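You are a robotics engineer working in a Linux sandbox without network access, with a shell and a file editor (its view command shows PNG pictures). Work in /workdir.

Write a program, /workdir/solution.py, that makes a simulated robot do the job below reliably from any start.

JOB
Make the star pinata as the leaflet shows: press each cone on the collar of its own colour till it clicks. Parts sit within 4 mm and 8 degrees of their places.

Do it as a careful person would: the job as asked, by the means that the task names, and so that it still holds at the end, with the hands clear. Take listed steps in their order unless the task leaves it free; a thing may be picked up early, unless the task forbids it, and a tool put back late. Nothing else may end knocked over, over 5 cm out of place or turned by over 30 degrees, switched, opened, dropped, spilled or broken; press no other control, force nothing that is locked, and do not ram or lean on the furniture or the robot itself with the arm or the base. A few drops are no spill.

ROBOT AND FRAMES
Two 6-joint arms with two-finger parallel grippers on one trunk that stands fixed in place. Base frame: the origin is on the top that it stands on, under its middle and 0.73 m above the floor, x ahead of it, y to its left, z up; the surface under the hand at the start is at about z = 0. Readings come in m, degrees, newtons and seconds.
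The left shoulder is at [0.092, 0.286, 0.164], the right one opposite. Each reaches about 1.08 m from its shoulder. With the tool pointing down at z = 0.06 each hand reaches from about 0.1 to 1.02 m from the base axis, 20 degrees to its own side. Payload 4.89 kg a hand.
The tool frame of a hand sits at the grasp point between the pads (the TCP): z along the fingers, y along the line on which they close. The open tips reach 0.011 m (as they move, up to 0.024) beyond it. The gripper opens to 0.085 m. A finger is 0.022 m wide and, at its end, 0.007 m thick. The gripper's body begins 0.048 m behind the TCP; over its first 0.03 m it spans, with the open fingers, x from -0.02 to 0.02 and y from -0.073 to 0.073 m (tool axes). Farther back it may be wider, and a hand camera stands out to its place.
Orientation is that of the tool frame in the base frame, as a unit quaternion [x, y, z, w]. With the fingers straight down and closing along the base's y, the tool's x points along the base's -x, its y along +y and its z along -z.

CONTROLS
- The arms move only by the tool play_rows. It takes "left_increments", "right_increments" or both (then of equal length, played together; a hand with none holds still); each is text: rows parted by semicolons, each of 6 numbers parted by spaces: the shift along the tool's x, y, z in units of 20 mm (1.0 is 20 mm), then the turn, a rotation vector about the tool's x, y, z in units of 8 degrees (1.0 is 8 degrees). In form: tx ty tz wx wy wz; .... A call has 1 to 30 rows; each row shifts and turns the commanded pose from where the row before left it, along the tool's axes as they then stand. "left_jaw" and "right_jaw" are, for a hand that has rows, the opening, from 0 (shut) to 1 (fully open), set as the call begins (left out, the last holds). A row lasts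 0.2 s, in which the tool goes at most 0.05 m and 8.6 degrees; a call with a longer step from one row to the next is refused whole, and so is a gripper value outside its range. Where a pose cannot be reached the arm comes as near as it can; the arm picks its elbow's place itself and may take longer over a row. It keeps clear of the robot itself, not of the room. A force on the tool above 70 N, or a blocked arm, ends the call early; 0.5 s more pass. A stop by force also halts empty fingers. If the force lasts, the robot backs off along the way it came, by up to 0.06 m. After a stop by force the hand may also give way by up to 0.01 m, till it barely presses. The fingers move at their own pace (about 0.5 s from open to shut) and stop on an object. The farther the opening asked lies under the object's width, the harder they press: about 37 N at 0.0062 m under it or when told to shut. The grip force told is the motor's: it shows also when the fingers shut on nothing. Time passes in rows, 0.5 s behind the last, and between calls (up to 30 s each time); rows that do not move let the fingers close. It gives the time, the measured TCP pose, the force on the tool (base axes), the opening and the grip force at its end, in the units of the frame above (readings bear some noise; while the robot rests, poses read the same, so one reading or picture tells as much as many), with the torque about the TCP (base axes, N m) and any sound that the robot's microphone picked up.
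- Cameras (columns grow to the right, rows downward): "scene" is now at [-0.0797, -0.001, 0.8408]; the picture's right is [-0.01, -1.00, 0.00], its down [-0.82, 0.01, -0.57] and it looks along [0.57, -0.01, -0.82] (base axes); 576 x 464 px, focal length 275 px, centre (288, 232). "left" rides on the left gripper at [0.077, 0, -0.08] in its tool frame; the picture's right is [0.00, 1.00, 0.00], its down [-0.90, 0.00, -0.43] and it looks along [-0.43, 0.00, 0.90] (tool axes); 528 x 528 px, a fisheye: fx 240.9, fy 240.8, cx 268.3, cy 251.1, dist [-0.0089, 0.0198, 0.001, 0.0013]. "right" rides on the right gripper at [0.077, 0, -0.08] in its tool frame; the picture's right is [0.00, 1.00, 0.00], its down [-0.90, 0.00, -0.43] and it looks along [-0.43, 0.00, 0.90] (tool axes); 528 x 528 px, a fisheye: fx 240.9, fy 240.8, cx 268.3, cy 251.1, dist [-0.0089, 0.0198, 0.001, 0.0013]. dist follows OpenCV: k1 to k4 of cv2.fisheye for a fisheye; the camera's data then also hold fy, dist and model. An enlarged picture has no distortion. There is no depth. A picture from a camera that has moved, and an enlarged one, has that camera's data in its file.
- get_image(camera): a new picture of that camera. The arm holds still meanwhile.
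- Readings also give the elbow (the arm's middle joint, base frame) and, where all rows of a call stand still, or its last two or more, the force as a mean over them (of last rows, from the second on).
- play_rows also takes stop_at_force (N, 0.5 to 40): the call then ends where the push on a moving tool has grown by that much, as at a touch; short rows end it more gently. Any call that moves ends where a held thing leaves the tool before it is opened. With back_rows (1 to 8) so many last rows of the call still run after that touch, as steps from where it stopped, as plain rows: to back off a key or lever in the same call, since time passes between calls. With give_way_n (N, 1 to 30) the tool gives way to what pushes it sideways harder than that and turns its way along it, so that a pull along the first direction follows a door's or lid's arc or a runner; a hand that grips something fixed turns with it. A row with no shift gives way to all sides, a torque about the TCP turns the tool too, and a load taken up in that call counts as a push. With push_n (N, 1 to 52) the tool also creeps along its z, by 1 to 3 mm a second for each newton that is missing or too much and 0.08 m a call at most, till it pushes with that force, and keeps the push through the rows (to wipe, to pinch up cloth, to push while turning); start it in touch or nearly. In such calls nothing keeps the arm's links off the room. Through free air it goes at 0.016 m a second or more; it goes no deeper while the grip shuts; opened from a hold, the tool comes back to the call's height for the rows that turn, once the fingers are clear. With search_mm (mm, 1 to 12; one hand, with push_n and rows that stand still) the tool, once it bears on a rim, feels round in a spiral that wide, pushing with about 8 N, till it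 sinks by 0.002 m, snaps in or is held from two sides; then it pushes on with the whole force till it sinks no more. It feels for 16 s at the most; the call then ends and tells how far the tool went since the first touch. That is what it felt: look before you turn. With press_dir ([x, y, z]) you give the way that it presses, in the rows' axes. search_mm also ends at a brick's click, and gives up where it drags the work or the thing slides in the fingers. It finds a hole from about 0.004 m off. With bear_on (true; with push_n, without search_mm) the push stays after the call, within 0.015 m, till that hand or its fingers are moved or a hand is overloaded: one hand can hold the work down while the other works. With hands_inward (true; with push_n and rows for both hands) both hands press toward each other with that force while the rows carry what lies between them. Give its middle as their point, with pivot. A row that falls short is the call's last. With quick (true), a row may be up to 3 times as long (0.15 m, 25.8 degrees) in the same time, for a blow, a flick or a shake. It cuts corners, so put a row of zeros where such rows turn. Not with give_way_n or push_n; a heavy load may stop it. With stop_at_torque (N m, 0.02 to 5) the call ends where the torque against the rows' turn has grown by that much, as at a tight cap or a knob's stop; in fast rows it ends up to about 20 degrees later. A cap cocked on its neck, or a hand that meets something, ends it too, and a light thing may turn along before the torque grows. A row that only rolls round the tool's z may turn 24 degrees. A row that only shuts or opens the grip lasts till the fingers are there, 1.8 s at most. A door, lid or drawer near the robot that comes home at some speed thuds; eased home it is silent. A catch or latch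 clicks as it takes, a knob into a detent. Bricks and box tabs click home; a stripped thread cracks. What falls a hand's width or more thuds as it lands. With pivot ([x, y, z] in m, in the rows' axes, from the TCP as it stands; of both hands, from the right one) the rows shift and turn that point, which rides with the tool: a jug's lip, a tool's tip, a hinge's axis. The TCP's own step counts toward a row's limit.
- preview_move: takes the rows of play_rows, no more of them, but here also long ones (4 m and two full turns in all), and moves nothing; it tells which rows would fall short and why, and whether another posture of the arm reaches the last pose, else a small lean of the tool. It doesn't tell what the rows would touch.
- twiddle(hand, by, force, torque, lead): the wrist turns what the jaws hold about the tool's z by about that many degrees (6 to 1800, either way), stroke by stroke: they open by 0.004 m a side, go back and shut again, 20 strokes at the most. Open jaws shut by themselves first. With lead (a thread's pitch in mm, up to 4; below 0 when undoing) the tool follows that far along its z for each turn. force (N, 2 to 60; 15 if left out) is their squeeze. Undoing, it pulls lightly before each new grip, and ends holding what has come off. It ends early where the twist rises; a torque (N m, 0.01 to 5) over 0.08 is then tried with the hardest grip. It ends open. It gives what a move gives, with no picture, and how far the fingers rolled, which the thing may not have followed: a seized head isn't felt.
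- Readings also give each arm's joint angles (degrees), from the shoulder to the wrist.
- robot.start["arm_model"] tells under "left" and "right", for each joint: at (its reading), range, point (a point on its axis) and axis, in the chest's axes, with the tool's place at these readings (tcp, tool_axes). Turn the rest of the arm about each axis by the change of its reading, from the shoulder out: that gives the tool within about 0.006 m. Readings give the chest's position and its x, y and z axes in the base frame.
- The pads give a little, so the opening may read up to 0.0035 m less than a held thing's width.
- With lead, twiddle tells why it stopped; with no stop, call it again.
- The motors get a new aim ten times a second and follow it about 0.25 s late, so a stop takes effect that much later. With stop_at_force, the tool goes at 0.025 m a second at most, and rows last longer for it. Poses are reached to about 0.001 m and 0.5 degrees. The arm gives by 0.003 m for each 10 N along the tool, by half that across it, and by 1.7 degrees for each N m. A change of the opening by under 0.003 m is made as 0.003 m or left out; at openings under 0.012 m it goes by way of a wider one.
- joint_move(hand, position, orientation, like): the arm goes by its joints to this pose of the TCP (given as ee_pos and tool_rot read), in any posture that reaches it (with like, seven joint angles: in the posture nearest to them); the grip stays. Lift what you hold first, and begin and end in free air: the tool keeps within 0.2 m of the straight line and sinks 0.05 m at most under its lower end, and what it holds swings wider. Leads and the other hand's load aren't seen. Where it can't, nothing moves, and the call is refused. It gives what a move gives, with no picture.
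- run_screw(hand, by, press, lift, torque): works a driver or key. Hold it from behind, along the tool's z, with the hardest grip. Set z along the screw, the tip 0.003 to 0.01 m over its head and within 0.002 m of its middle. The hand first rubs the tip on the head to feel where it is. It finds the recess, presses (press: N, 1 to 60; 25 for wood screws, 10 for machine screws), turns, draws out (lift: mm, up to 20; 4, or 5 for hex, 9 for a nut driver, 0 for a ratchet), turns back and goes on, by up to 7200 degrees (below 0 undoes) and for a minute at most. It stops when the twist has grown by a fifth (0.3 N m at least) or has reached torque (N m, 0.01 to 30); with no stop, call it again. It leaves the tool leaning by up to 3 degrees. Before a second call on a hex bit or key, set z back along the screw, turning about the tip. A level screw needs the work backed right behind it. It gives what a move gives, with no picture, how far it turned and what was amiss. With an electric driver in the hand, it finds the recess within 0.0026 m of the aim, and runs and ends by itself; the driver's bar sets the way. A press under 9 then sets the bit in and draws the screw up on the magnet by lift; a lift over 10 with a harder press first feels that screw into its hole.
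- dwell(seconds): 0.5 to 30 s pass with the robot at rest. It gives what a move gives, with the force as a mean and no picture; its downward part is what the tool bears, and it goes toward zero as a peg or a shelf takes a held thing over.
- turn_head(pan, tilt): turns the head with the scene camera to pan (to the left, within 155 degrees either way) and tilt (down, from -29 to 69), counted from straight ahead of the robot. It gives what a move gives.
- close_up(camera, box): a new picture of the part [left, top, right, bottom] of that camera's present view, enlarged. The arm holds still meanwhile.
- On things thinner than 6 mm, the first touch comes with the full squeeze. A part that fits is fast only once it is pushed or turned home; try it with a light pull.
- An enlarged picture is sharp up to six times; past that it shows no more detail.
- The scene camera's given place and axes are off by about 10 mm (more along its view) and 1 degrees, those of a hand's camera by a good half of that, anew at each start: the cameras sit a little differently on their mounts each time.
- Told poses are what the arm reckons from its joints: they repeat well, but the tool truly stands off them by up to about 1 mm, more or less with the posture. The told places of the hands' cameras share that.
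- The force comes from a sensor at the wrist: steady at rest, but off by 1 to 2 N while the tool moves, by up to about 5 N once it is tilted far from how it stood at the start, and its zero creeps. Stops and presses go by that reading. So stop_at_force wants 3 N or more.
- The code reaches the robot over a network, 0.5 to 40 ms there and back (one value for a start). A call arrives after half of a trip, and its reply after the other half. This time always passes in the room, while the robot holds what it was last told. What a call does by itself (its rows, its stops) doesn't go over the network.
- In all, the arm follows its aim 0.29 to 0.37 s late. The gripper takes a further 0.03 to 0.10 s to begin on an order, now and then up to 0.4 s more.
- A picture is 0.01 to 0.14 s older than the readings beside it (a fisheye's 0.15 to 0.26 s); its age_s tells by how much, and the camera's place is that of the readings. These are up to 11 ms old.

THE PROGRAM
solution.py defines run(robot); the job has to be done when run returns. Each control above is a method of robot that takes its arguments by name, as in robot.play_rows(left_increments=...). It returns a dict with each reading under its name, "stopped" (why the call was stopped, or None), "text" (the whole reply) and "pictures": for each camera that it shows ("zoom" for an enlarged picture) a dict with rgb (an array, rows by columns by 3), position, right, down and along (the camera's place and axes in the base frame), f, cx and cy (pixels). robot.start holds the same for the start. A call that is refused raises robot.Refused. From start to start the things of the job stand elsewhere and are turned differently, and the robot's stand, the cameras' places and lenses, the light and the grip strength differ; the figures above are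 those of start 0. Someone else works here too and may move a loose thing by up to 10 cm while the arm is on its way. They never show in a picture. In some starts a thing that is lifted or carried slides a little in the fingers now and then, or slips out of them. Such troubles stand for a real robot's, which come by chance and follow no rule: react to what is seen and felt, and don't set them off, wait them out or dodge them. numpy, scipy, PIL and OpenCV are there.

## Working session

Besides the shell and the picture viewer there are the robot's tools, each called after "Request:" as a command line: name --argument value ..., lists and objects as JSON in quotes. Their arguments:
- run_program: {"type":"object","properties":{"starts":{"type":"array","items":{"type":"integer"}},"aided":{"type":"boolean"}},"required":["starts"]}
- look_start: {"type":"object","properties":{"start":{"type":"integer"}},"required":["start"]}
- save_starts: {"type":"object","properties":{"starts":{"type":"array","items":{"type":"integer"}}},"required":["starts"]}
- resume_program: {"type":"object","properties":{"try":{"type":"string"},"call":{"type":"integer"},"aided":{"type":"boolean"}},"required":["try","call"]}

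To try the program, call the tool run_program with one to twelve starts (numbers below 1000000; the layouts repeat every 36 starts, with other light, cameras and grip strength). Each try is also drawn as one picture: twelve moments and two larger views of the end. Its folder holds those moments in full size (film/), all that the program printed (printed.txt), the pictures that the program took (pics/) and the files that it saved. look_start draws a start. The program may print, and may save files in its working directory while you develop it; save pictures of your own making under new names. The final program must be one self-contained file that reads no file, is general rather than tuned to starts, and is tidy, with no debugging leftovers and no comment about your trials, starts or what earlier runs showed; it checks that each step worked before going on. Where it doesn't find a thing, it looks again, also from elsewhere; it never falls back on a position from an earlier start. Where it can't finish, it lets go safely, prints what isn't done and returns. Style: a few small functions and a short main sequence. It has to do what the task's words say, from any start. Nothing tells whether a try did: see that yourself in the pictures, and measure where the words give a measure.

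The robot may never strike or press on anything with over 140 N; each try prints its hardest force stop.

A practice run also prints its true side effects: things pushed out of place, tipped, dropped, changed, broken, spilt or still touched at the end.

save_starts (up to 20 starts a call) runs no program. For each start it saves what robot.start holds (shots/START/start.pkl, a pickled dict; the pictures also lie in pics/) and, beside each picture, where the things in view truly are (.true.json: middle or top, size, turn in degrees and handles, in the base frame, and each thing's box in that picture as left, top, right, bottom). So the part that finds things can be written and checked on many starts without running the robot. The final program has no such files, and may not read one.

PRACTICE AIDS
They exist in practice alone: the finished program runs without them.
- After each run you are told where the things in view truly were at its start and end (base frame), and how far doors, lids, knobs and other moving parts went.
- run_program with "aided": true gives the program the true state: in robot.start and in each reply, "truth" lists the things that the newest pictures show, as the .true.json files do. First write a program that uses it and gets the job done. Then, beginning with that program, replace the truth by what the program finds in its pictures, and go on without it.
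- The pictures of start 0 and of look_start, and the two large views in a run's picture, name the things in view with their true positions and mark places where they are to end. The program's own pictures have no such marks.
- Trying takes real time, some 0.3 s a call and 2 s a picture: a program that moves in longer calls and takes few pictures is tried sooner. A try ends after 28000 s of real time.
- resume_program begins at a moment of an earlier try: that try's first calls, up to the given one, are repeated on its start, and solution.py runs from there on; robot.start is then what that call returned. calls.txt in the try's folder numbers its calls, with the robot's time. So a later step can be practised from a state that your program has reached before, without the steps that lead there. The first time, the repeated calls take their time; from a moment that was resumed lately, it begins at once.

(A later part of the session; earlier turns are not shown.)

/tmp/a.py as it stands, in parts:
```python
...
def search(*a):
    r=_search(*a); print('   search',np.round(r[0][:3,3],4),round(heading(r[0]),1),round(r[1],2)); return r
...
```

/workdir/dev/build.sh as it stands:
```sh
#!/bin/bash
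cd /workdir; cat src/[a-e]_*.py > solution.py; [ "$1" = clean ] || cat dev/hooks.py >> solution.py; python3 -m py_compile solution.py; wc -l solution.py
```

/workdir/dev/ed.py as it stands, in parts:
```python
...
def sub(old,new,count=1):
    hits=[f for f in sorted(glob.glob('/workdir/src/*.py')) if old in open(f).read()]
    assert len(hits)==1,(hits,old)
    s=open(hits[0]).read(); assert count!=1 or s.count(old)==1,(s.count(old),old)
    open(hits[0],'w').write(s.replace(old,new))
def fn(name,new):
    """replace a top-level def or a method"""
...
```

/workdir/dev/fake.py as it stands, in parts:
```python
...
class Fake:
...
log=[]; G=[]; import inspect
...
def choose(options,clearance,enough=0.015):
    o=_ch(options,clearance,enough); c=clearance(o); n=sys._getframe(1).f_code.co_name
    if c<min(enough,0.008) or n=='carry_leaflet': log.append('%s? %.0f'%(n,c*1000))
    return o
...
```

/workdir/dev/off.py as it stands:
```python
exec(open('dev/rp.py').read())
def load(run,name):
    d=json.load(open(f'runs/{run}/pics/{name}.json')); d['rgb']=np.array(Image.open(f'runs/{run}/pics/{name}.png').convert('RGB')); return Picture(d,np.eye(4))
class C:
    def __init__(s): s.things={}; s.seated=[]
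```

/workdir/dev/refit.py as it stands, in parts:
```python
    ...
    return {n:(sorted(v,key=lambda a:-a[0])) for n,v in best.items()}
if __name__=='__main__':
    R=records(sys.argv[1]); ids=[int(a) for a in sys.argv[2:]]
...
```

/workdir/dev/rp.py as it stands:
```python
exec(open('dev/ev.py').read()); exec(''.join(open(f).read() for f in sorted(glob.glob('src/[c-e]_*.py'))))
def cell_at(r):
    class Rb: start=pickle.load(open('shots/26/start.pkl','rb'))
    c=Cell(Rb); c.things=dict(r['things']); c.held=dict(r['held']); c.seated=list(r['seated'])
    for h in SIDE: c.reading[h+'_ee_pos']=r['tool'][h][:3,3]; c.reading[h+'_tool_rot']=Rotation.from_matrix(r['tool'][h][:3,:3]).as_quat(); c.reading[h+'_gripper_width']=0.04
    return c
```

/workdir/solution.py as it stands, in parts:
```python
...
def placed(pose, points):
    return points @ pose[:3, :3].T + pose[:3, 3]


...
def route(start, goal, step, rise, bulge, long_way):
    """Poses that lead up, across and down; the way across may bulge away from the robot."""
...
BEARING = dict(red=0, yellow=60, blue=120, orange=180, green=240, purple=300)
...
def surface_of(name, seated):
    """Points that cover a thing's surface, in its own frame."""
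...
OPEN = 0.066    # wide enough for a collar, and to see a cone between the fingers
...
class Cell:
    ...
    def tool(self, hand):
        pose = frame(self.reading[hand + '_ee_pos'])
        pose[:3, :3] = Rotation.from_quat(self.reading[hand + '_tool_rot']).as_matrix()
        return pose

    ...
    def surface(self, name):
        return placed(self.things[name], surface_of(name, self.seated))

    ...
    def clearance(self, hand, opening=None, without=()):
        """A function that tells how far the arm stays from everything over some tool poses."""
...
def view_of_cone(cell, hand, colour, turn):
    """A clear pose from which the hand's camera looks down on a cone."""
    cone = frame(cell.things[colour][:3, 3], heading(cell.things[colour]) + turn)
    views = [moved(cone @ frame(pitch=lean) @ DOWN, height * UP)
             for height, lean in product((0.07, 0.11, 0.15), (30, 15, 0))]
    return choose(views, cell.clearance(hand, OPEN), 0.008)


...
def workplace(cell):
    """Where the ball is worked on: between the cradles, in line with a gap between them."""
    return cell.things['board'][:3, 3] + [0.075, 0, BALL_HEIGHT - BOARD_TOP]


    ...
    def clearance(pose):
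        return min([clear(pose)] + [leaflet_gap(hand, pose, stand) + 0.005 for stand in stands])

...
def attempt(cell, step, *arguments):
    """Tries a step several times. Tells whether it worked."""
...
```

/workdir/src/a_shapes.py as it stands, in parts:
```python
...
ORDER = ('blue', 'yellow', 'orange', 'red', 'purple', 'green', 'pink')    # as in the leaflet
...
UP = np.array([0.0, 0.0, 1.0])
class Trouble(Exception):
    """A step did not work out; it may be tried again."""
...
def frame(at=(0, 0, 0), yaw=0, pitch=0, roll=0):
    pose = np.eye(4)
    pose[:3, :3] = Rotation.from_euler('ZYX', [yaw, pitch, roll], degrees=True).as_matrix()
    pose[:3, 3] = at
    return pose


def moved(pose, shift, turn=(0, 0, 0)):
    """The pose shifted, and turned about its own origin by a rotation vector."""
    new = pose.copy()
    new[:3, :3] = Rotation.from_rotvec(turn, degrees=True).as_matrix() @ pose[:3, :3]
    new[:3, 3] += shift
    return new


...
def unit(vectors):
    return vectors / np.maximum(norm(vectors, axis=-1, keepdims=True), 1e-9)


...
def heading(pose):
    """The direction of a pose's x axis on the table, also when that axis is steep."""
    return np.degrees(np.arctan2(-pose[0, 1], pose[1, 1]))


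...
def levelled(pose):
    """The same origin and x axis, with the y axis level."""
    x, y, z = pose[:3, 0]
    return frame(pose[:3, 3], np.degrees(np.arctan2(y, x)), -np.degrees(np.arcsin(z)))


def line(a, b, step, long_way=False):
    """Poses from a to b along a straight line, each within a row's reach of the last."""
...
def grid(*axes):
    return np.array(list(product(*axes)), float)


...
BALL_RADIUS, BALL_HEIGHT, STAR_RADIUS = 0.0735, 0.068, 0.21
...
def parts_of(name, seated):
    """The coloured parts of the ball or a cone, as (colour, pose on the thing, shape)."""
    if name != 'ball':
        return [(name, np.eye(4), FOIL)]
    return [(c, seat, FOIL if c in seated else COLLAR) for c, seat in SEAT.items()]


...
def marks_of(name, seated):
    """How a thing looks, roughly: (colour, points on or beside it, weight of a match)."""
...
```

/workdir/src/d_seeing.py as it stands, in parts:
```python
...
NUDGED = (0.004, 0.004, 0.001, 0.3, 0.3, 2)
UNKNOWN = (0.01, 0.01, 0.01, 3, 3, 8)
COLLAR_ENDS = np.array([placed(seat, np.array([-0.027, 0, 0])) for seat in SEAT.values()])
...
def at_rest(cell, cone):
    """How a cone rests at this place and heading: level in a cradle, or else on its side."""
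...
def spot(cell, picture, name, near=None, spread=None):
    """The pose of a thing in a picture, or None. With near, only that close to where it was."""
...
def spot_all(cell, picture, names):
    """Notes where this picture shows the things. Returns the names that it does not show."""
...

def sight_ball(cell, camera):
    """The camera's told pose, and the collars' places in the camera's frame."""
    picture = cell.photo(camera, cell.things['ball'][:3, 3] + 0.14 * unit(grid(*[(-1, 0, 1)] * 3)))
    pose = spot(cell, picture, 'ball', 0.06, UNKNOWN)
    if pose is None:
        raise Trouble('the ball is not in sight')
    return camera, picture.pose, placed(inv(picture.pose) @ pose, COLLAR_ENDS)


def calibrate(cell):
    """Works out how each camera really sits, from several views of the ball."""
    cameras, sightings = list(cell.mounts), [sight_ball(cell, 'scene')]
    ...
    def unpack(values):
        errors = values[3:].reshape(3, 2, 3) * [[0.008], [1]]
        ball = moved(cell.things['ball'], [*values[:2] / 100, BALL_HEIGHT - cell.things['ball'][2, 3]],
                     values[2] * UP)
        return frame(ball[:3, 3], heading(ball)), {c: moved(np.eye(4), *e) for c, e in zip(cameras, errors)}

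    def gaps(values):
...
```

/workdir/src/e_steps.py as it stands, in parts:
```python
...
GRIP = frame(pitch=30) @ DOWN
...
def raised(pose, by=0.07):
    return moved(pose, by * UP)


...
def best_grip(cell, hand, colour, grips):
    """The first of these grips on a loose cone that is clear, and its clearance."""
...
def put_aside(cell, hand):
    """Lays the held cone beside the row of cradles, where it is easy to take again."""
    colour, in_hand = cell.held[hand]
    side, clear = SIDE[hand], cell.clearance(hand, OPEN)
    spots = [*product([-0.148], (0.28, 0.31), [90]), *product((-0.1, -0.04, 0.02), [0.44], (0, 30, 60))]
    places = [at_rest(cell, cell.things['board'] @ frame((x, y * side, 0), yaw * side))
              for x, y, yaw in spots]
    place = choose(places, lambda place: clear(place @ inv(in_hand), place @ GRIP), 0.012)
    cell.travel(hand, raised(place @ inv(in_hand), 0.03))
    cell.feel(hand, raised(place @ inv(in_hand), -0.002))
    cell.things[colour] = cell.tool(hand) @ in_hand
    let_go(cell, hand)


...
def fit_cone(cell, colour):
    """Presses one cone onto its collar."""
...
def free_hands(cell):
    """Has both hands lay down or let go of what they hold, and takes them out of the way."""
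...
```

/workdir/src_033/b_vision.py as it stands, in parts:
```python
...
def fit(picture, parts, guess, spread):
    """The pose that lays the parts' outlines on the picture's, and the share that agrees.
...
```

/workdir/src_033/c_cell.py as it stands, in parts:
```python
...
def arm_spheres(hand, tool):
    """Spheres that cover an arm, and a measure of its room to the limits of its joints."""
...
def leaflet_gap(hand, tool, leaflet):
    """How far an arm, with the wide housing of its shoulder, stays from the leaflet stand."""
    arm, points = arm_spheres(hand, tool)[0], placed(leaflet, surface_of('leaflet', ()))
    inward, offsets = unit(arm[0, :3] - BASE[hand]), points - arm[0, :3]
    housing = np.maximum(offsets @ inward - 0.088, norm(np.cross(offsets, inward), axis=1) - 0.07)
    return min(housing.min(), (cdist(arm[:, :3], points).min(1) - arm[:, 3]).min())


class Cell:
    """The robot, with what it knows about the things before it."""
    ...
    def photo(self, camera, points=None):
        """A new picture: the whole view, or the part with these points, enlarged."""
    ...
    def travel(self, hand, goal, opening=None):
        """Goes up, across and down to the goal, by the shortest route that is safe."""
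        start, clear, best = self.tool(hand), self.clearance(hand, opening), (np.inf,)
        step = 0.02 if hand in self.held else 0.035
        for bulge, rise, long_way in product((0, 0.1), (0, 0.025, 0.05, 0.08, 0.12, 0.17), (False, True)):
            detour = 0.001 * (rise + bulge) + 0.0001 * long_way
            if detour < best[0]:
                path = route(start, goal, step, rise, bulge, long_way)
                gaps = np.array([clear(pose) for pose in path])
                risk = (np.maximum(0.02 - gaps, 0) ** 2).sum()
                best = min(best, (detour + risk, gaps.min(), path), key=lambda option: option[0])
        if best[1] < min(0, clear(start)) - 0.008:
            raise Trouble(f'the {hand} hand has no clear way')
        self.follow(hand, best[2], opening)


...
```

View /workdir/runs/035_start1069/film.png

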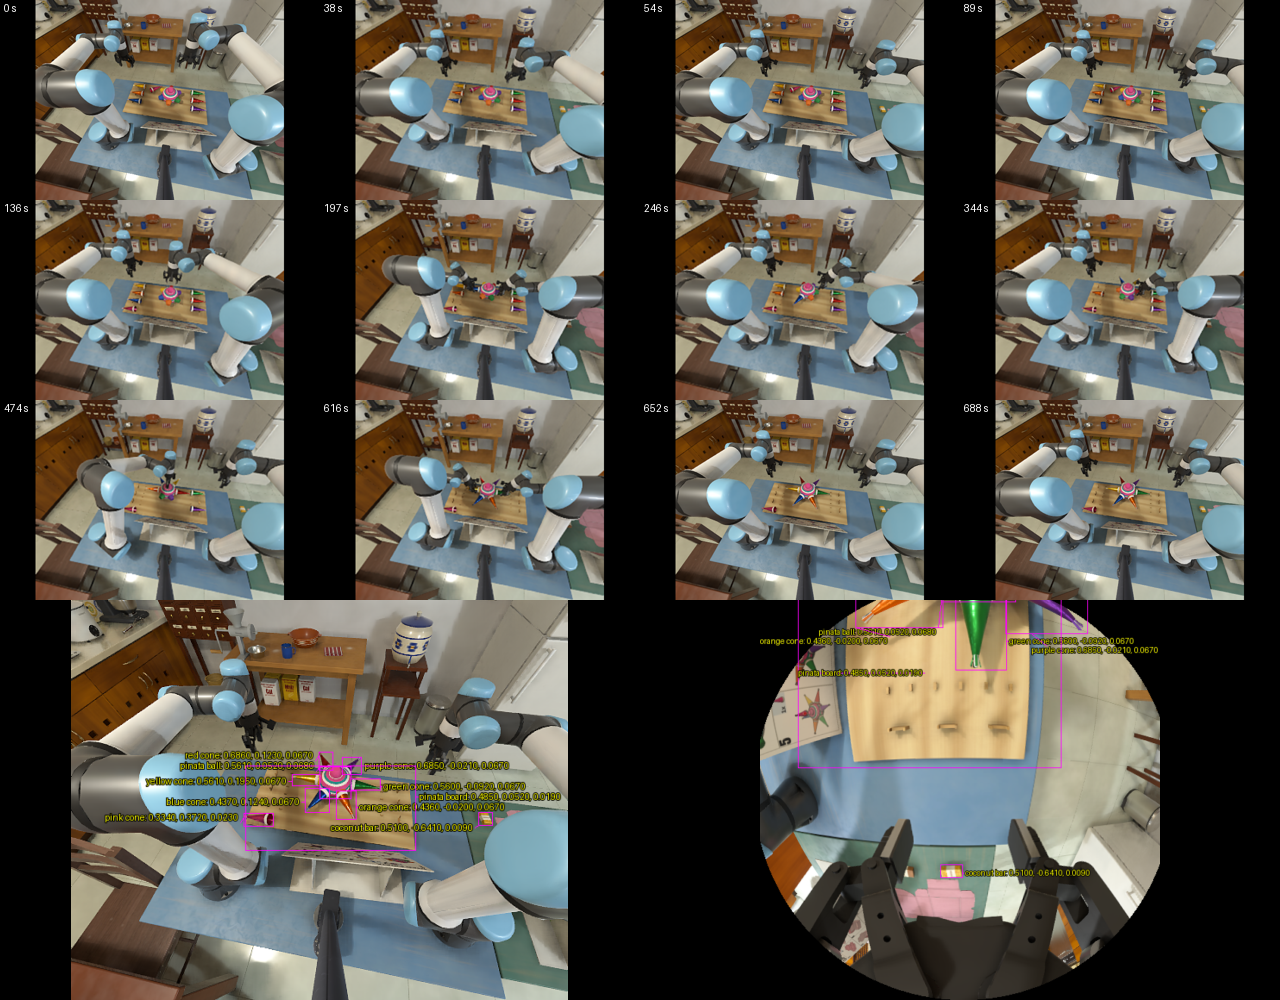

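```bash
cd /workdir && tail -45 runs/035_start1069/calls.txt | cut -c1-120 | tr '\n' '|'; ls runs/035_start1069/pics | grep png | tr '\n' ' '; cat dev/fake.py
```

```text
317 609.0 s close_up|318 612.2 s play_rows|319 612.2 s close_up|320 613.6 s play_rows|321 616.5 s play_rows|322 617.7 s play_rows|323 619.0 s play_rows|324 620.3 s play_rows|325 621.6 s play_rows|326 622.9 s play_rows|327 624.2 s play_rows|328 625.5 s play_rows|329 626.8 s play_rows|330 628.1 s play_rows|331 629.8 s play_rows|332 631.6 s play_rows|333 631.7 s close_up|334 633.5 s play_rows|335 635.4 s play_rows|336 636.9 s play_rows|337 638.8 s play_rows|338 642.1 s play_rows|339 645.4 s play_rows|340 645.5 s close_up|341 646.5 s close_up|342 647.5 s close_up|343 648.6 s close_up|344 649.7 s close_up|345 650.7 s close_up|346 651.9 s get_image|347 654.0 s play_rows|348 658.4 s play_rows|349 662.5 s play_rows|350 663.8 s play_rows|351 666.6 s play_rows|352 668.9 s play_rows|353 670.2 s play_rows|354 672.7 s play_rows|355 674.0 s play_rows|356 675.9 s play_rows|357 677.8 s play_rows|358 682.2 s play_rows|359 686.3 s play_rows|360 686.3 s get_image|361 688.5 s play_rows|000_left.png 000_right.png 000_scene.png 001_scene.png 005_zoom.png 006_zoom.png 011_zoom.png 013_zoom.png 016_zoom.png 021_zoom.png 024_zoom.png 026_zoom.png 029_scene.png 030_scene.png 050_scene.png 051_zoom.png 054_zoom.png 074_zoom.png 085_zoom.png 094_zoom.png 103_zoom.png 106_zoom.png 121_zoom.png 130_zoom.png 132_zoom.png 143_zoom.png 149_zoom.png 158_zoom.png 161_zoom.png 176_zoom.png 184_zoom.png 186_zoom.png 196_zoom.png 205_zoom.png 213_zoom.png 216_zoom.png 229_zoom.png 237_zoom.png 239_zoom.png 248_zoom.png 257_zoom.png 259_zoom.png 272_zoom.png 280_zoom.png 282_zoom.png 292_zoom.png 301_zoom.png 309_zoom.png 311_zoom.png 326_zoom.png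 334_zoom.png 336_zoom.png 346_zoom.png 355_zoom.png 361_zoom.png 363_zoom.png 378_zoom.png 385_zoom.png 386_zoom.png 387_zoom.png 388_zoom.png 389_zoom.png 391_zoom.png 392_scene.png 407_scene.png """kinematic dry run with true poses: prints clearances of the whole sequence"""
import sys, json, pickle, time, glob
exec(''.join(open(f).read() for f in sorted(glob.glob('src/[a-e]_*.py'))))
class Fake:
    class Refused(Exception): pass
    def __init__(s,i): s.start=pickle.load(open(f'shots/{i}/start.pkl','rb'))
log=[]; G=[]; import inspect
def play(self,hand,path=(),opening=None,**o):
    if len(path):
        if not (sys._getframe(3).f_code.co_name=='carry_leaflet' or sys._getframe(2).f_code.co_name in('carry_leaflet','grasp') or 'carry_leaflet' in [f.function for f in inspect.stack(0)[:7]] and 'rest' not in [f.function for f in inspect.stack(0)[:7]]): G.append((1000*min(leaflet_gap(hand,p,self.things['leaflet']) for p in path[::2]),[f.function for f in inspect.stack(0) if f.function not in('play','follow','travel','move','shift','jaws','feel')][0]))
        self.reading[hand+'_ee_pos']=path[-1][:3,3]; self.reading[hand+'_tool_rot']=Rotation.from_matrix(path[-1][:3,:3]).as_quat()
    if opening is not None: self.reading[hand+'_gripper_width']=opening+0.005; self.reading[hand+'_gripper_force']=20
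    self.heard+='snap'; self.rows=getattr(self,'rows',0)+len(path)+4.5
Cell.play=play; Cell.photo=lambda *a:None
_tr=Cell.travel
def travel(self,hand,goal,opening=None):
    clear=self.clearance(hand,opening); f=self.follow
    def follow(h,path,op=None):
        c=clear(*path)
        if c<0.006: log.append('%s:%s %.0f/%.0f'%(sys._getframe(3).f_code.co_name,hand[0],c*1000,clear(goal)*1000))
        f(h,path,op)
    self.follow=follow
    try: _tr(self,hand,goal,opening)
    finally: del self.follow
Cell.travel=travel
_ch=choose
def choose(options,clearance,enough=0.015):
    o=_ch(options,clearance,enough); c=clearance(o); n=sys._getframe(1).f_code.co_name
    if c<min(enough,0.008) or n=='carry_leaflet': log.append('%s? %.0f'%(n,c*1000))
    return o
_pa=put_aside
def put_aside(cell,hand):
    c=cell.held[hand][0]; _pa(cell,hand); p=inv(cell.things['board'])@cell.things[c]; log.append('ASIDE(%.0f,%.0f,%.0f)'%(*(p[:2,3]*1000),heading(p)))
look_at=lambda *a:True
measure_held=lambda *a:None
survey=lambda c:[]
_spot_all=spot_all
def fit(p,parts,g,s): return g,1
on_collar=lambda *a:True
for i in map(int,sys.argv[1:]):
    log.clear(); r=Fake(i); cell=Cell(r); t0=time.time()
    cell.things=pickle.load(open('dev/layouts.pkl','rb'))[i]; cell.things['leaflet']=moved(cell.things['leaflet'],(0.006,0,0))
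    try:
        free_hands(cell)
        for hand in SIDE:
            for turn in (-80,0,80): cell.travel(hand,view_of_ball(cell,hand,turn*SIDE[hand]),0.085)
            rest(cell,hand)
        home=cell.things['leaflet']; w=place_for_leaflet(cell)
        if w is not home: log.append('L%.0f>%.0f'%(home[0,3]*1000,w[0,3]*1000)); carry_leaflet(cell,w)
        for c in ORDER: log.append('['+c[0]+']'); fit_cone(cell,c)
        if not close_to(w,home,0.025,10): carry_leaflet(cell,home)
        log.append('end %d,%d'%tuple(1000*leaflet_gap(h,cell.tool(h),cell.things['leaflet']) for h in SIDE)+' min %d %s'%min(G)); G.clear()
    except Trouble as t: log.append('TROUBLE %s'%t)
    print(i,'%.0fs cpu %.0fs sim'%(time.time()-t0,cell.rows*0.2),' '.join(log),flush=True)
```

```bash
cd /workdir && cat > /tmp/c.py <<'EOF'
exec(open('dev/off.py').read())
run='035_start1069'
c=C()
for n in ['029_scene','050_scene','392_scene']:
    p=load(run,n); print(spot_all(c,p,['board','leaflet']),{k:(v[:3,3].round(3),round(heading(v),1)) for k,v in c.things.items()})
c.seated=list(ORDER[:6])
p=load(run,'385_zoom'); print(spot_all(c,p,['board','ball','pink']),{k:(v[:3,3].round(3),round(heading(v),1)) for k,v in c.things.items()})
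L=pickle.load(open('dev/layouts.pkl','rb'))[25]; print({k:(v[:3,3].round(3),round(heading(v),1)) for k,v in L.items()})
EOF
python3 /tmp/c.py; python3 dev/fake.py 25
```

```text
[] {'board': (array([0.493, 0.049, 0.009]), np.float64(-0.4)), 'leaflet': (array([ 0.187, -0.048,  0.   ]), np.float64(3.0))}
[] {'board': (array([0.496, 0.049, 0.009]), np.float64(-0.0)), 'leaflet': (array([ 0.205, -0.003,  0.   ]), np.float64(-0.0))}
[] {'board': (array([0.496, 0.049, 0.009]), np.float64(-0.0)), 'leaflet': (array([ 0.205, -0.003,  0.   ]), np.float64(-0.0))}
[] {'board': (array([0.499, 0.049, 0.009]), np.float64(-0.4)), 'leaflet': (array([ 0.205, -0.003,  0.   ]), np.float64(-0.0)), 'ball': (array([0.571, 0.048, 0.068]), np.float64(29.6)), 'pink': (array([0.344, 0.356, 0.029]), np.float64(84.7))}
{'ball': (array([0.516, 0.023, 0.068]), np.float64(-2.0)), 'board': (array([0.485, 0.052, 0.009]), np.float64(-0.0)), 'leaflet': (array([ 0.175, -0.047,  0.   ]), np.float64(3.0)), 'blue': (array([0.425, 0.335, 0.037]), np.float64(90.0)), 'yellow': (array([0.605, 0.335, 0.037]), np.float64(90.0)), 'orange': (array([0.515, 0.335, 0.037]), np.float64(90.0)), 'red': (array([ 0.515, -0.231,  0.037]), np.float64(-90.0)), 'purple': (array([ 0.425, -0.231,  0.037]), np.float64(-90.0)), 'green': (array([ 0.605, -0.231,  0.037]), np.float64(-90.0)), 'pink': (array([0.605, 0.174, 0.028]), np.float64(-38.4))}
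25 7s cpu 504s sim place_for_leaflet? 6 L181>200 carry_leaflet? 21 [b] best_grip? 6 ASIDE(-40,440,60) [y] [o] [r] [p] [g] [p] carry_leaflet? 21 end 38,20 min 5 line_up
```

View /workdir/runs/035_start1069/pics/385_zoom.png

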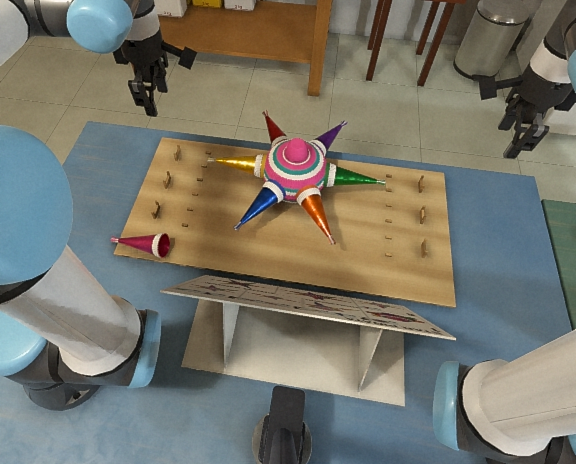

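```bash
cd /workdir && cat > /tmp/d.py <<'EOF'
import sys; sys.argv=sys.argv[:1]
exec(open('dev/fake.py').read())
import traceback
for lx in (0.195,0.2,0.205):
  for yaw in (85,):
    cell=Cell(Fake(25)); cell.seated=list(ORDER[:6])
    cell.things=dict(board=frame((0.485,0.052,0.009)),leaflet=frame((lx,0,0)),ball=frame((0.561,0.052,0.068),30))
    cell.things['pink']=at_rest(cell,frame((0.333,0.361,0),yaw)); free_hands(cell); log.clear()
    print(lx,yaw,best_grip(cell,'left','pink',[GRIP])[1])
    g=levelled(cell.things['pink'])@GRIP
    for z in (0,0.035,0.07): print('  room',arm_spheres('left',raised(g,z))[1], leaflet_gap('left',raised(g,z),cell.things['leaflet']))
    try: fit_cone(cell,'pink')
    except Trouble: print(traceback.format_exc()[-900:])
    print(log)
EOF
python3 /tmp/d.py
```

```text
0.195 85 0.02070926099231865
  room 0.02070926099231865 0.005269020940517857
  room 0.04037981607240057 0.005269020940517857
  room 0.03601267703978961 0.005269020940517857
Traceback (most recent call last):
  File "/tmp/d.py", line 12, in <module>
    try: fit_cone(cell,'pink')
         ~~~~~~~~^^^^^^^^^^^^^
  File "<string>", line 1065, in fit_cone
  File "<string>", line 1059, in take_cone
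  File "<string>", line 857, in pick_up
  File "<string>", line 23, in travel
  File "<string>", line 509, in travel
Trouble: the left hand has no clear way

[]
0.2 85 0.02070926099231865
  room 0.02070926099231865 0.007677784182963415
  room 0.04037981607240057 0.007677784182963415
  room 0.03601267703978961 0.007677784182963415
Traceback (most recent call last):
  File "/tmp/d.py", line 12, in <module>
    try: fit_cone(cell,'pink')
         ~~~~~~~~^^^^^^^^^^^^^
  File "<string>", line 1065, in fit_cone
  File "<string>", line 1059, in take_cone
  File "<string>", line 857, in pick_up
  File "<string>", line 23, in travel
  File "<string>", line 509, in travel
Trouble: the left hand has no clear way

[]
0.205 85 0.02070926099231865
  room 0.02070926099231865 0.008703105066955916
  room 0.04037981607240057 0.008703105066955916
  room 0.03601267703978961 0.008703105066955916
Traceback (most recent call last):
  File "/tmp/d.py", line 12, in <module>
    try: fit_cone(cell,'pink')
         ~~~~~~~~^^^^^^^^^^^^^
  File "<string>", line 1065, in fit_cone
  File "<string>", line 1059, in take_cone
  File "<string>", line 857, in pick_up
  File "<string>", line 23, in travel
  File "<string>", line 509, in travel
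Trouble: the left hand has no clear way

[]
```

```bash
cd /workdir && cat > /tmp/d.py <<'EOF'
import sys; sys.argv=sys.argv[:1]
exec(open('dev/fake.py').read())
cell=Cell(Fake(25)); cell.seated=list(ORDER[:6])
cell.things=dict(board=frame((0.485,0.052,0.009)),leaflet=frame((0.2,0,0)),ball=frame((0.561,0.052,0.068),30))
cell.things['pink']=at_rest(cell,frame((0.333,0.361,0),85)); free_hands(cell); log.clear()
v=view_of_cone(cell,'left','pink',0); print(v.round(3)); cl=cell.clearance('left',OPEN)
for p in route(cell.tool('left'),v,0.035,0,0,False):
    a,room=arm_spheres('left',p); print(p[:3,3].round(3),'%.3f room %.3f'%(cl(p),room), 'leaf %.3f'%leaflet_gap('left',p,cell.things['leaflet']))
EOF
python3 /tmp/d.py; sed -n 857p solution.py
```

```text
[[-0.075 -0.996 -0.044  0.333]
 [-0.863  0.087 -0.498  0.361]
 [ 0.5    0.    -0.866  0.099]
 [ 0.     0.     0.     1.   ]]
[0.54 0.34 0.27] 0.056 room 0.092 leaf 0.029
[0.506 0.344 0.27 ] 0.055 room 0.081 leaf 0.017
[0.471 0.347 0.27 ] 0.052 room 0.067 leaf 0.006
[0.436 0.351 0.27 ] 0.049 room 0.051 leaf 0.006
[0.402 0.354 0.27 ] 0.031 room 0.031 leaf 0.007
[0.368 0.358 0.27 ] 0.005 room 0.005 leaf 0.007
[0.333 0.361 0.27 ] -0.024 room -0.024 leaf 0.006
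[0.333 0.361 0.236] -0.023 room -0.023 leaf 0.006
[0.333 0.361 0.202] -0.020 room -0.020 leaf 0.006
[0.333 0.361 0.167] -0.014 room -0.014 leaf 0.006
[0.333 0.361 0.133] -0.004 room -0.004 leaf 0.006
[0.333 0.361 0.099] 0.013 room 0.013 leaf 0.006
        cell.travel(hand, view_of_cone(cell, hand, colour, heading(grip @ DOWN)), OPEN)
```

```bash
cd /workdir && nproc && cp -r src src_035 && cp solution.py solution_035.py && cat > dev/sweep.py <<'EOF'
"""dry run with one stray cone at random places"""
import sys, io, contextlib
from multiprocessing import Pool
N=int(sys.argv[1]); out=sys.argv[2]; only=[int(a) for a in sys.argv[3:]]; sys.argv=sys.argv[:1]
exec(open('dev/fake.py').read().replace("G.append(","0 and G.append(").replace("if not (sys._getframe(3)","if 0 and not (sys._getframe(3)"))
LAY=pickle.load(open('dev/layouts.pkl','rb'))
def state(seed):
    r=np.random.default_rng(seed); i=int(r.integers(36)); cell=Cell(Fake(i)); T=dict(LAY[i]); k=int(r.choice([1,2,3,4,5,6,6,6]))
    cell.things=T; T['leaflet']=frame((0.2 if T['board'][0,3]<0.5 else 0.195,0,0)); cell.seated=list(ORDER[:k]); colour=ORDER[k]
    for c in ORDER[:k]+('pink',colour): T.pop(c,None)
    T['ball']=frame(workplace(cell),90*r.choice([-1,1])-BEARING[ORDER[k-1]])
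    while True:
        p=at_rest(cell,frame((r.uniform(0.3,0.7),T['board'][1,3]+r.uniform(-0.5,0.5),0),r.uniform(-180,180)))
        S=placed(p,surface_of(colour,()))
        if min(cdist(S,cell.surface(n)).min() for n in T if n!='board')>0.006 and p[0,3]<T['board'][0,3]+0.17: break
    T[colour]=p; return cell,colour
def one(seed):
    cell,colour=state(seed); p=cell.things[colour].copy(); log.clear(); buf=io.StringIO()
    with contextlib.redirect_stdout(buf):
        free_hands(cell); ok=attempt(cell,fit_cone,colour)
    return seed,ok,colour,cell.things['board'][:2,3].round(3).tolist(),p[:2,3].round(3).tolist(),round(heading(p)),buf.getvalue().count('Trouble'),buf.getvalue().split('\n')[0],list(log)
if __name__=='__main__':
    with Pool(4) as P: R=P.map(one,only or range(N),1)
    pickle.dump(R,open(out,'wb')); print('ok',sum(r[1] for r in R),'of',len(R),'first time',sum(r[6]==0 for r in R))
    for r in R:
        if r[6] or only: print(*r[:8],r[8][:6])
EOF
export OMP_NUM_THREADS=1 OPENBLAS_NUM_THREADS=1; time python3 dev/sweep.py 300 /tmp/s0.pkl
```

```text
2
ok 299 of 300 first time 299
31 False pink [0.535, -0.048] [0.316, -0.497] -116 6 Trouble: the right hand has no clear way ['best_grip? 0', 'best_grip? 0', 'best_grip? 0', 'best_grip? 0', 'best_grip? 0', 'best_grip? 0']
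real	2m18.107s
user	4m33.108s
sys	0m0.200s
```

```bash
cd /workdir && cat dev/ed.py && python3 - <<'EOF'
import sys; sys.path.insert(0,'/workdir/dev')
from ed import *
fn('route','''def route(start, goal, step, rise, bulge, slant, long_way):
    """Poses that lead up, across and down; they may bulge or slant away from the robot."""
    top = max(start[2, 3], goal[2, 3]) + rise
    up, over = [moved(pose, (top - pose[2, 3]) * np.array([slant, 0, 1])) for pose in (start, goal)]
    across = line(up, over, step, long_way)
    if bulge:
        middle = moved(across[(len(across) - 1) // 2], (bulge, 0, 0))
        across = line(up, middle, step) + line(middle, over, step)
    return line(start, up, step) + across + line(over, goal, step)
''')
sub('''        for bulge, rise, long_way in product((0, 0.1), (0, 0.025, 0.05, 0.08, 0.12, 0.17), (False, True)):
            detour = 0.001 * (rise + bulge) + 0.0001 * long_way
            if detour < best[0]:
                path = route(start, goal, step, rise, bulge, long_way)
''','''        shapes, rises = ((0, 0), (0.1, 0), (0, 0.6)), (0, 0.025, 0.05, 0.08, 0.12, 0.17)
        for (bulge, slant), rise, long_way in product(shapes, rises, (False, True)):
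            detour = 0.001 * (rise + bulge + slant) + 0.0001 * long_way
            if detour < best[0]:
                path = route(start, goal, step, rise, bulge, slant, long_way)
''')
sub('''    place = choose(places, lambda place: clear(place @ inv(in_hand), place @ GRIP), 0.012)
''','''    place = choose(places, lambda p: clear(p @ inv(in_hand), p @ GRIP, raised(p @ GRIP, 0.22)), 0.012)
''')
fn('sight_ball','''def sight_ball(cell, camera):
    """The camera's told pose, and the collars' places in the camera's frame."""
    for _ in range(2):
        picture = cell.photo(camera, cell.things['ball'][:3, 3] + 0.14 * unit(grid(*[(-1, 0, 1)] * 3)))
        pose = spot(cell, picture, 'ball', 0.06, UNKNOWN)
        if pose is not None:
            cell.things['ball'] = frame((*pose[:2, 3], BALL_HEIGHT), heading(pose))
            return camera, picture.pose, placed(inv(picture.pose) @ pose, COLLAR_ENDS)
        spot_all(cell, cell.photo(camera), ['ball'])
    raise Trouble('the ball is not in sight')
''')
sub('''        ball = moved(cell.things['ball'], [*values[:2] / 100, BALL_HEIGHT - cell.things['ball'][2, 3]],
                     values[2] * UP)
        return frame(ball[:3, 3], heading(ball)), {c: moved(np.eye(4), *e) for c, e in zip(cameras, errors)}
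''','''        ball = moved(cell.things['ball'], [*values[:2] / 100, 0], values[2] * UP)
        return ball, {camera: moved(np.eye(4), *error) for camera, error in zip(cameras, errors)}
''')
EOF
cat > /tmp/e.py <<'EOF'
exec(open('dev/off.py').read())
# scene sightings of the ball, with the camera's told pose spoilt further
runs=sorted(glob.glob('runs/03[35]_*'))
T=pickle.load(open('dev/layouts.pkl','rb'))
from collections import defaultdict
res=defaultdict(list)
for run in runs:
    run=os.path.basename(run); s=int(run.split('start')[1]); names=sorted(os.path.basename(f)[:-4] for f in glob.glob(f'runs/{run}/pics/*_zoom.png'))
    n=[n for n in names[:4] if json.load(open(f'runs/{run}/pics/{n}.json'))['f']>1000][0]
    true=T[s%36]['ball']
    for extra in (0,-2.5,2.5):
        if s==1042 and extra: continue
        p=load(run,n); p.pose=p.pose@frame(roll=extra)
        c=C(); g,sc=search(p,marks_of('ball',[]),true,(0.13,0.06,180)); c.things['ball']=g
        for name,U in dict(a=(0.01,)*3,b=(0.02,)*3,c=(0.03,)*3,d=(0.05,)*3).items():
            pose,share=fit(p,parts_of('ball',[]),g,U+(3,3,8))
            res[extra,name].append((share,norm(pose[:3,3]-p.pose[:3,3])-norm(true[:3,3]-p.pose[:3,3]),s))
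for k,v in res.items():
    v=np.array(v); print(k,'share min %.2f mean %.2f'%(v[:,0].min(),v[:,0].mean()),'depth err %.1f +- %.1f'%(1000*v[:,1].mean(),1000*v[:,1].std()),v[v[:,2]==1042].round(3))
EOF
OMP_NUM_THREADS=1 python3 /tmp/e.py
```

```text
import glob
def sub(old,new,count=1):
    hits=[f for f in sorted(glob.glob('/workdir/src/*.py')) if old in open(f).read()]
    assert len(hits)==1,(hits,old)
    s=open(hits[0]).read(); assert count!=1 or s.count(old)==1,(s.count(old),old)
    open(hits[0],'w').write(s.replace(old,new))
def fn(name,new):
    """replace a top-level def or a method"""
    import re
    for f in sorted(glob.glob('/workdir/src/*.py')):
        s=open(f).read(); m=re.search(r'^( *)def %s\('%name,s,re.M)
        if m:
            ind=len(m.group(1)); lines=s[m.start():].split('\n'); n=1
            while n<len(lines) and (not lines[n].strip() or len(lines[n])-len(lines[n].lstrip())>ind): n+=1
            while not lines[n-1].strip(): n-=1
            open(f,'w').write(s[:m.start()]+new.strip('\n')+'\n'+'\n'.join(lines[n:])); return
    raise KeyError(name)
(0, 'a') share min 0.35 mean 0.88 depth err -3.2 +- 12.9 [[3.470e-01 2.800e-02 1.042e+03]]
(0, 'b') share min 0.88 mean 0.91 depth err -5.9 +- 12.6 [[ 9.200e-01 -3.200e-02  1.042e+03]]
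(0, 'c') share min 0.88 mean 0.91 depth err -6.0 +- 12.7 [[ 9.240e-01 -3.300e-02  1.042e+03]]
(0, 'd') share min 0.88 mean 0.91 depth err -6.0 +- 12.7 [[ 9.240e-01 -3.300e-02  1.042e+03]]
(-2.5, 'a') share min 0.87 mean 0.91 depth err -5.3 +- 11.4 []
(-2.5, 'b') share min 0.88 mean 0.91 depth err -4.9 +- 11.6 []
(-2.5, 'c') share min 0.88 mean 0.91 depth err -4.8 +- 11.7 []
(-2.5, 'd') share min 0.88 mean 0.91 depth err -4.8 +- 11.7 []
(2.5, 'a') share min 0.27 mean 0.85 depth err 0.6 +- 12.5 []
(2.5, 'b') share min 0.88 mean 0.90 depth err -4.6 +- 11.6 []
(2.5, 'c') share min 0.88 mean 0.91 depth err -4.8 +- 11.6 []
(2.5, 'd') share min 0.88 mean 0.91 depth err -4.9 +- 11.6 []
```

```bash
cd /workdir && python3 - <<'EOF'
import sys; sys.path.insert(0,'/workdir/dev')
from ed import *
sub('UNKNOWN = (0.01, 0.01, 0.01, 3, 3, 8)','UNKNOWN = (0.03, 0.03, 0.03, 3, 3, 8)')
EOF
export OMP_NUM_THREADS=1 OPENBLAS_NUM_THREADS=1; cat dev/allfake.sh; sh dev/allfake.sh | tr '|' '\n' | cut -c1-220
python3 - <<'EOF'
s=open('/tmp/d.py').read()
EOF
cat > /tmp/d.py <<'EOF'
import sys; sys.argv=sys.argv[:1]
exec(open('dev/fake.py').read())
for x,y,yaw in ((0.333,0.361,85),(0.32,0.37,70),(0.31,0.35,100),(0.3,0.4,60),(0.28,0.38,90)):
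    cell=Cell(Fake(25)); cell.seated=list(ORDER[:6])
    cell.things=dict(board=frame((0.485,0.052,0.009)),leaflet=frame((0.2,0,0)),ball=frame((0.561,0.052,0.068),30))
    cell.things['pink']=at_rest(cell,frame((x,y,0),yaw)); free_hands(cell); log.clear()
    print(attempt(cell,fit_cone,'pink'),log[:5])
EOF
python3 /tmp/d.py
```

```text
(python3 dev/fake.py $(seq 0 2 35) > /tmp/f0.txt & python3 dev/fake.py $(seq 1 2 35) > /tmp/f1.txt; wait); sort -n /tmp/f0.txt /tmp/f1.txt | sed -E 's/ ?\[[a-z]\]//g; s/s cpu//; s/s sim//; s/ carry_leaflet\? [12][0-9]//g; s/ best_grip\? -?[0-9]+//g' | cut -c1-220 | tr '\n' '|'
0 6 478 L189>215 end 21,34 min 11 line_up
1 7 506 L227>220 ASIDE(-148,280,90) end 20,117 min 12 line_up
2 7 498 L221>220 ASIDE(-148,280,90) end 32,117 min 12 line_up
3 7 509 L170>215 ASIDE(-148,280,90) end 49,28 min 11 line_up
4 6 442 L218>220 end 28,28 min 13 line_up
5 6 474 L213>220 ASIDE(-148,280,90) end 28,28 min 13 line_up
6 7 494 L209>220 ASIDE(-148,280,90) end 28,110 min 12 line_up
7 7 469 L192>215 ASIDE(-148,280,90) end 24,24 min 10 rest
8 7 496 L205>220 pick_up:l 5/12 ASIDE(-148,280,90) end 28,48 min 12 pick_up
9 7 491 L204>215 ASIDE(-148,280,90) end 35,62 min 11 line_up
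10 6 445 ASIDE(-148,-280,-90) end 27,26 min 0 line_up
11 7 504 L192>215 ASIDE(-148,280,90) end 25,24 min 11 line_up
12 7 505 place_for_leaflet? 6 L182>200 ASIDE(-100,440,0) end 26,29 min 5 line_up
13 6 438 place_for_leaflet? -0 pick_up? 1 ASIDE(-100,440,0) end 33,33 min -6 line_up
14 7 494 L180>215 ASIDE(-148,280,90) end 27,31 min 11 pick_up
15 7 510 L179>215 ASIDE(-148,280,90) end 28,28 min 11 line_up
16 6 507 place_for_leaflet? 6 L185>200 ASIDE(-100,440,0) end 20,25 min 5 line_up
17 7 516 L173>215 pick_up:l 6/6 ASIDE(-148,280,90) end 29,30 min 10 rest
18 7 505 L176>220 ASIDE(-148,280,90) end 32,33 min 12 line_up
19 7 498 L208>215 ASIDE(-148,280,90) end 22,81 min 11 line_up
20 5 422 end 31,40 min 11 pick_up
21 6 467 place_for_leaflet? -1 L185>180 end 28,42 min -1 line_up
22 6 452 ASIDE(-148,280,90) end 20,21 min 10 line_up
23 6 441 ASIDE(-148,280,90) end 31,29 min 4 rest
24 6 476 L207>220 ASIDE(-148,280,90) end 28,28 min 12 line_up
25 7 504 place_for_leaflet? 6 L181>200 ASIDE(-40,440,60) end 38,20 min 5 line_up
26 6 440 ASIDE(-148,280,90) end 28,22 min 7 pick_up
27 7 470 L196>220 carry_leaflet:l 5/16 rest:l 1/45 end 22,79 min 8 rest
28 5 440 place_for_leaflet? -3 ASIDE(-100,440,-0) end 33,33 min -6 put_aside
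29 6 468 L216>220 end 33,99 min -9 rest
30 7 497 L187>220 ASIDE(-148,280,90) end 28,26 min 13 line_up
31 7 478 place_for_leaflet? 5 L209>200 ASIDE(-148,280,90) end 28,28 min 5 line_up
32 7 512 place_for_leaflet? 6 L192>200 ASIDE(-100,440,-0) end 125,25 min 5 line_up
33 6 454 ASIDE(-148,280,90) end 43,22 min 22 rest
34 7 506 L180>215 ASIDE(-148,280,90) end 25,20 min 11 line_up
35 6 444 ASIDE(-148,280,90) end 21,37 min 12 grasp
True []
True []
True ['best_grip? -50', 'best_grip? -39', 'ASIDE(-40,440,60)']
True []
True ['best_grip? -30', 'best_grip? 3', 'best_grip? -68', 'best_grip? 3', 'best_grip? 3']
```

```bash
cd /workdir && sh dev/build.sh && cat >> solution.py <<'EOF'
_init2=Cell.__init__
def init2(self,robot):
    _init2(self,robot)
    k=int(abs(robot.start['left_ee_pos'][0])*1e4+abs(robot.start['right_ee_pos'][1])*1e4)%6
    e=[(3,0,0),(-3,0,0),(0,3,0),(2.2,-2.2,1),(-2.2,2.2,-1),(3,0,2)][k]
    self.mounts['scene']=moved(np.eye(4),(0,0,0.015*(-1)**k),e); print('extra error',e)
Cell.__init__=init2
_fc=fit_cone
def fit_cone(cell,colour):
    if colour=='blue': _fc(cell,colour)
EOF
```

```text
1214 solution.py
```

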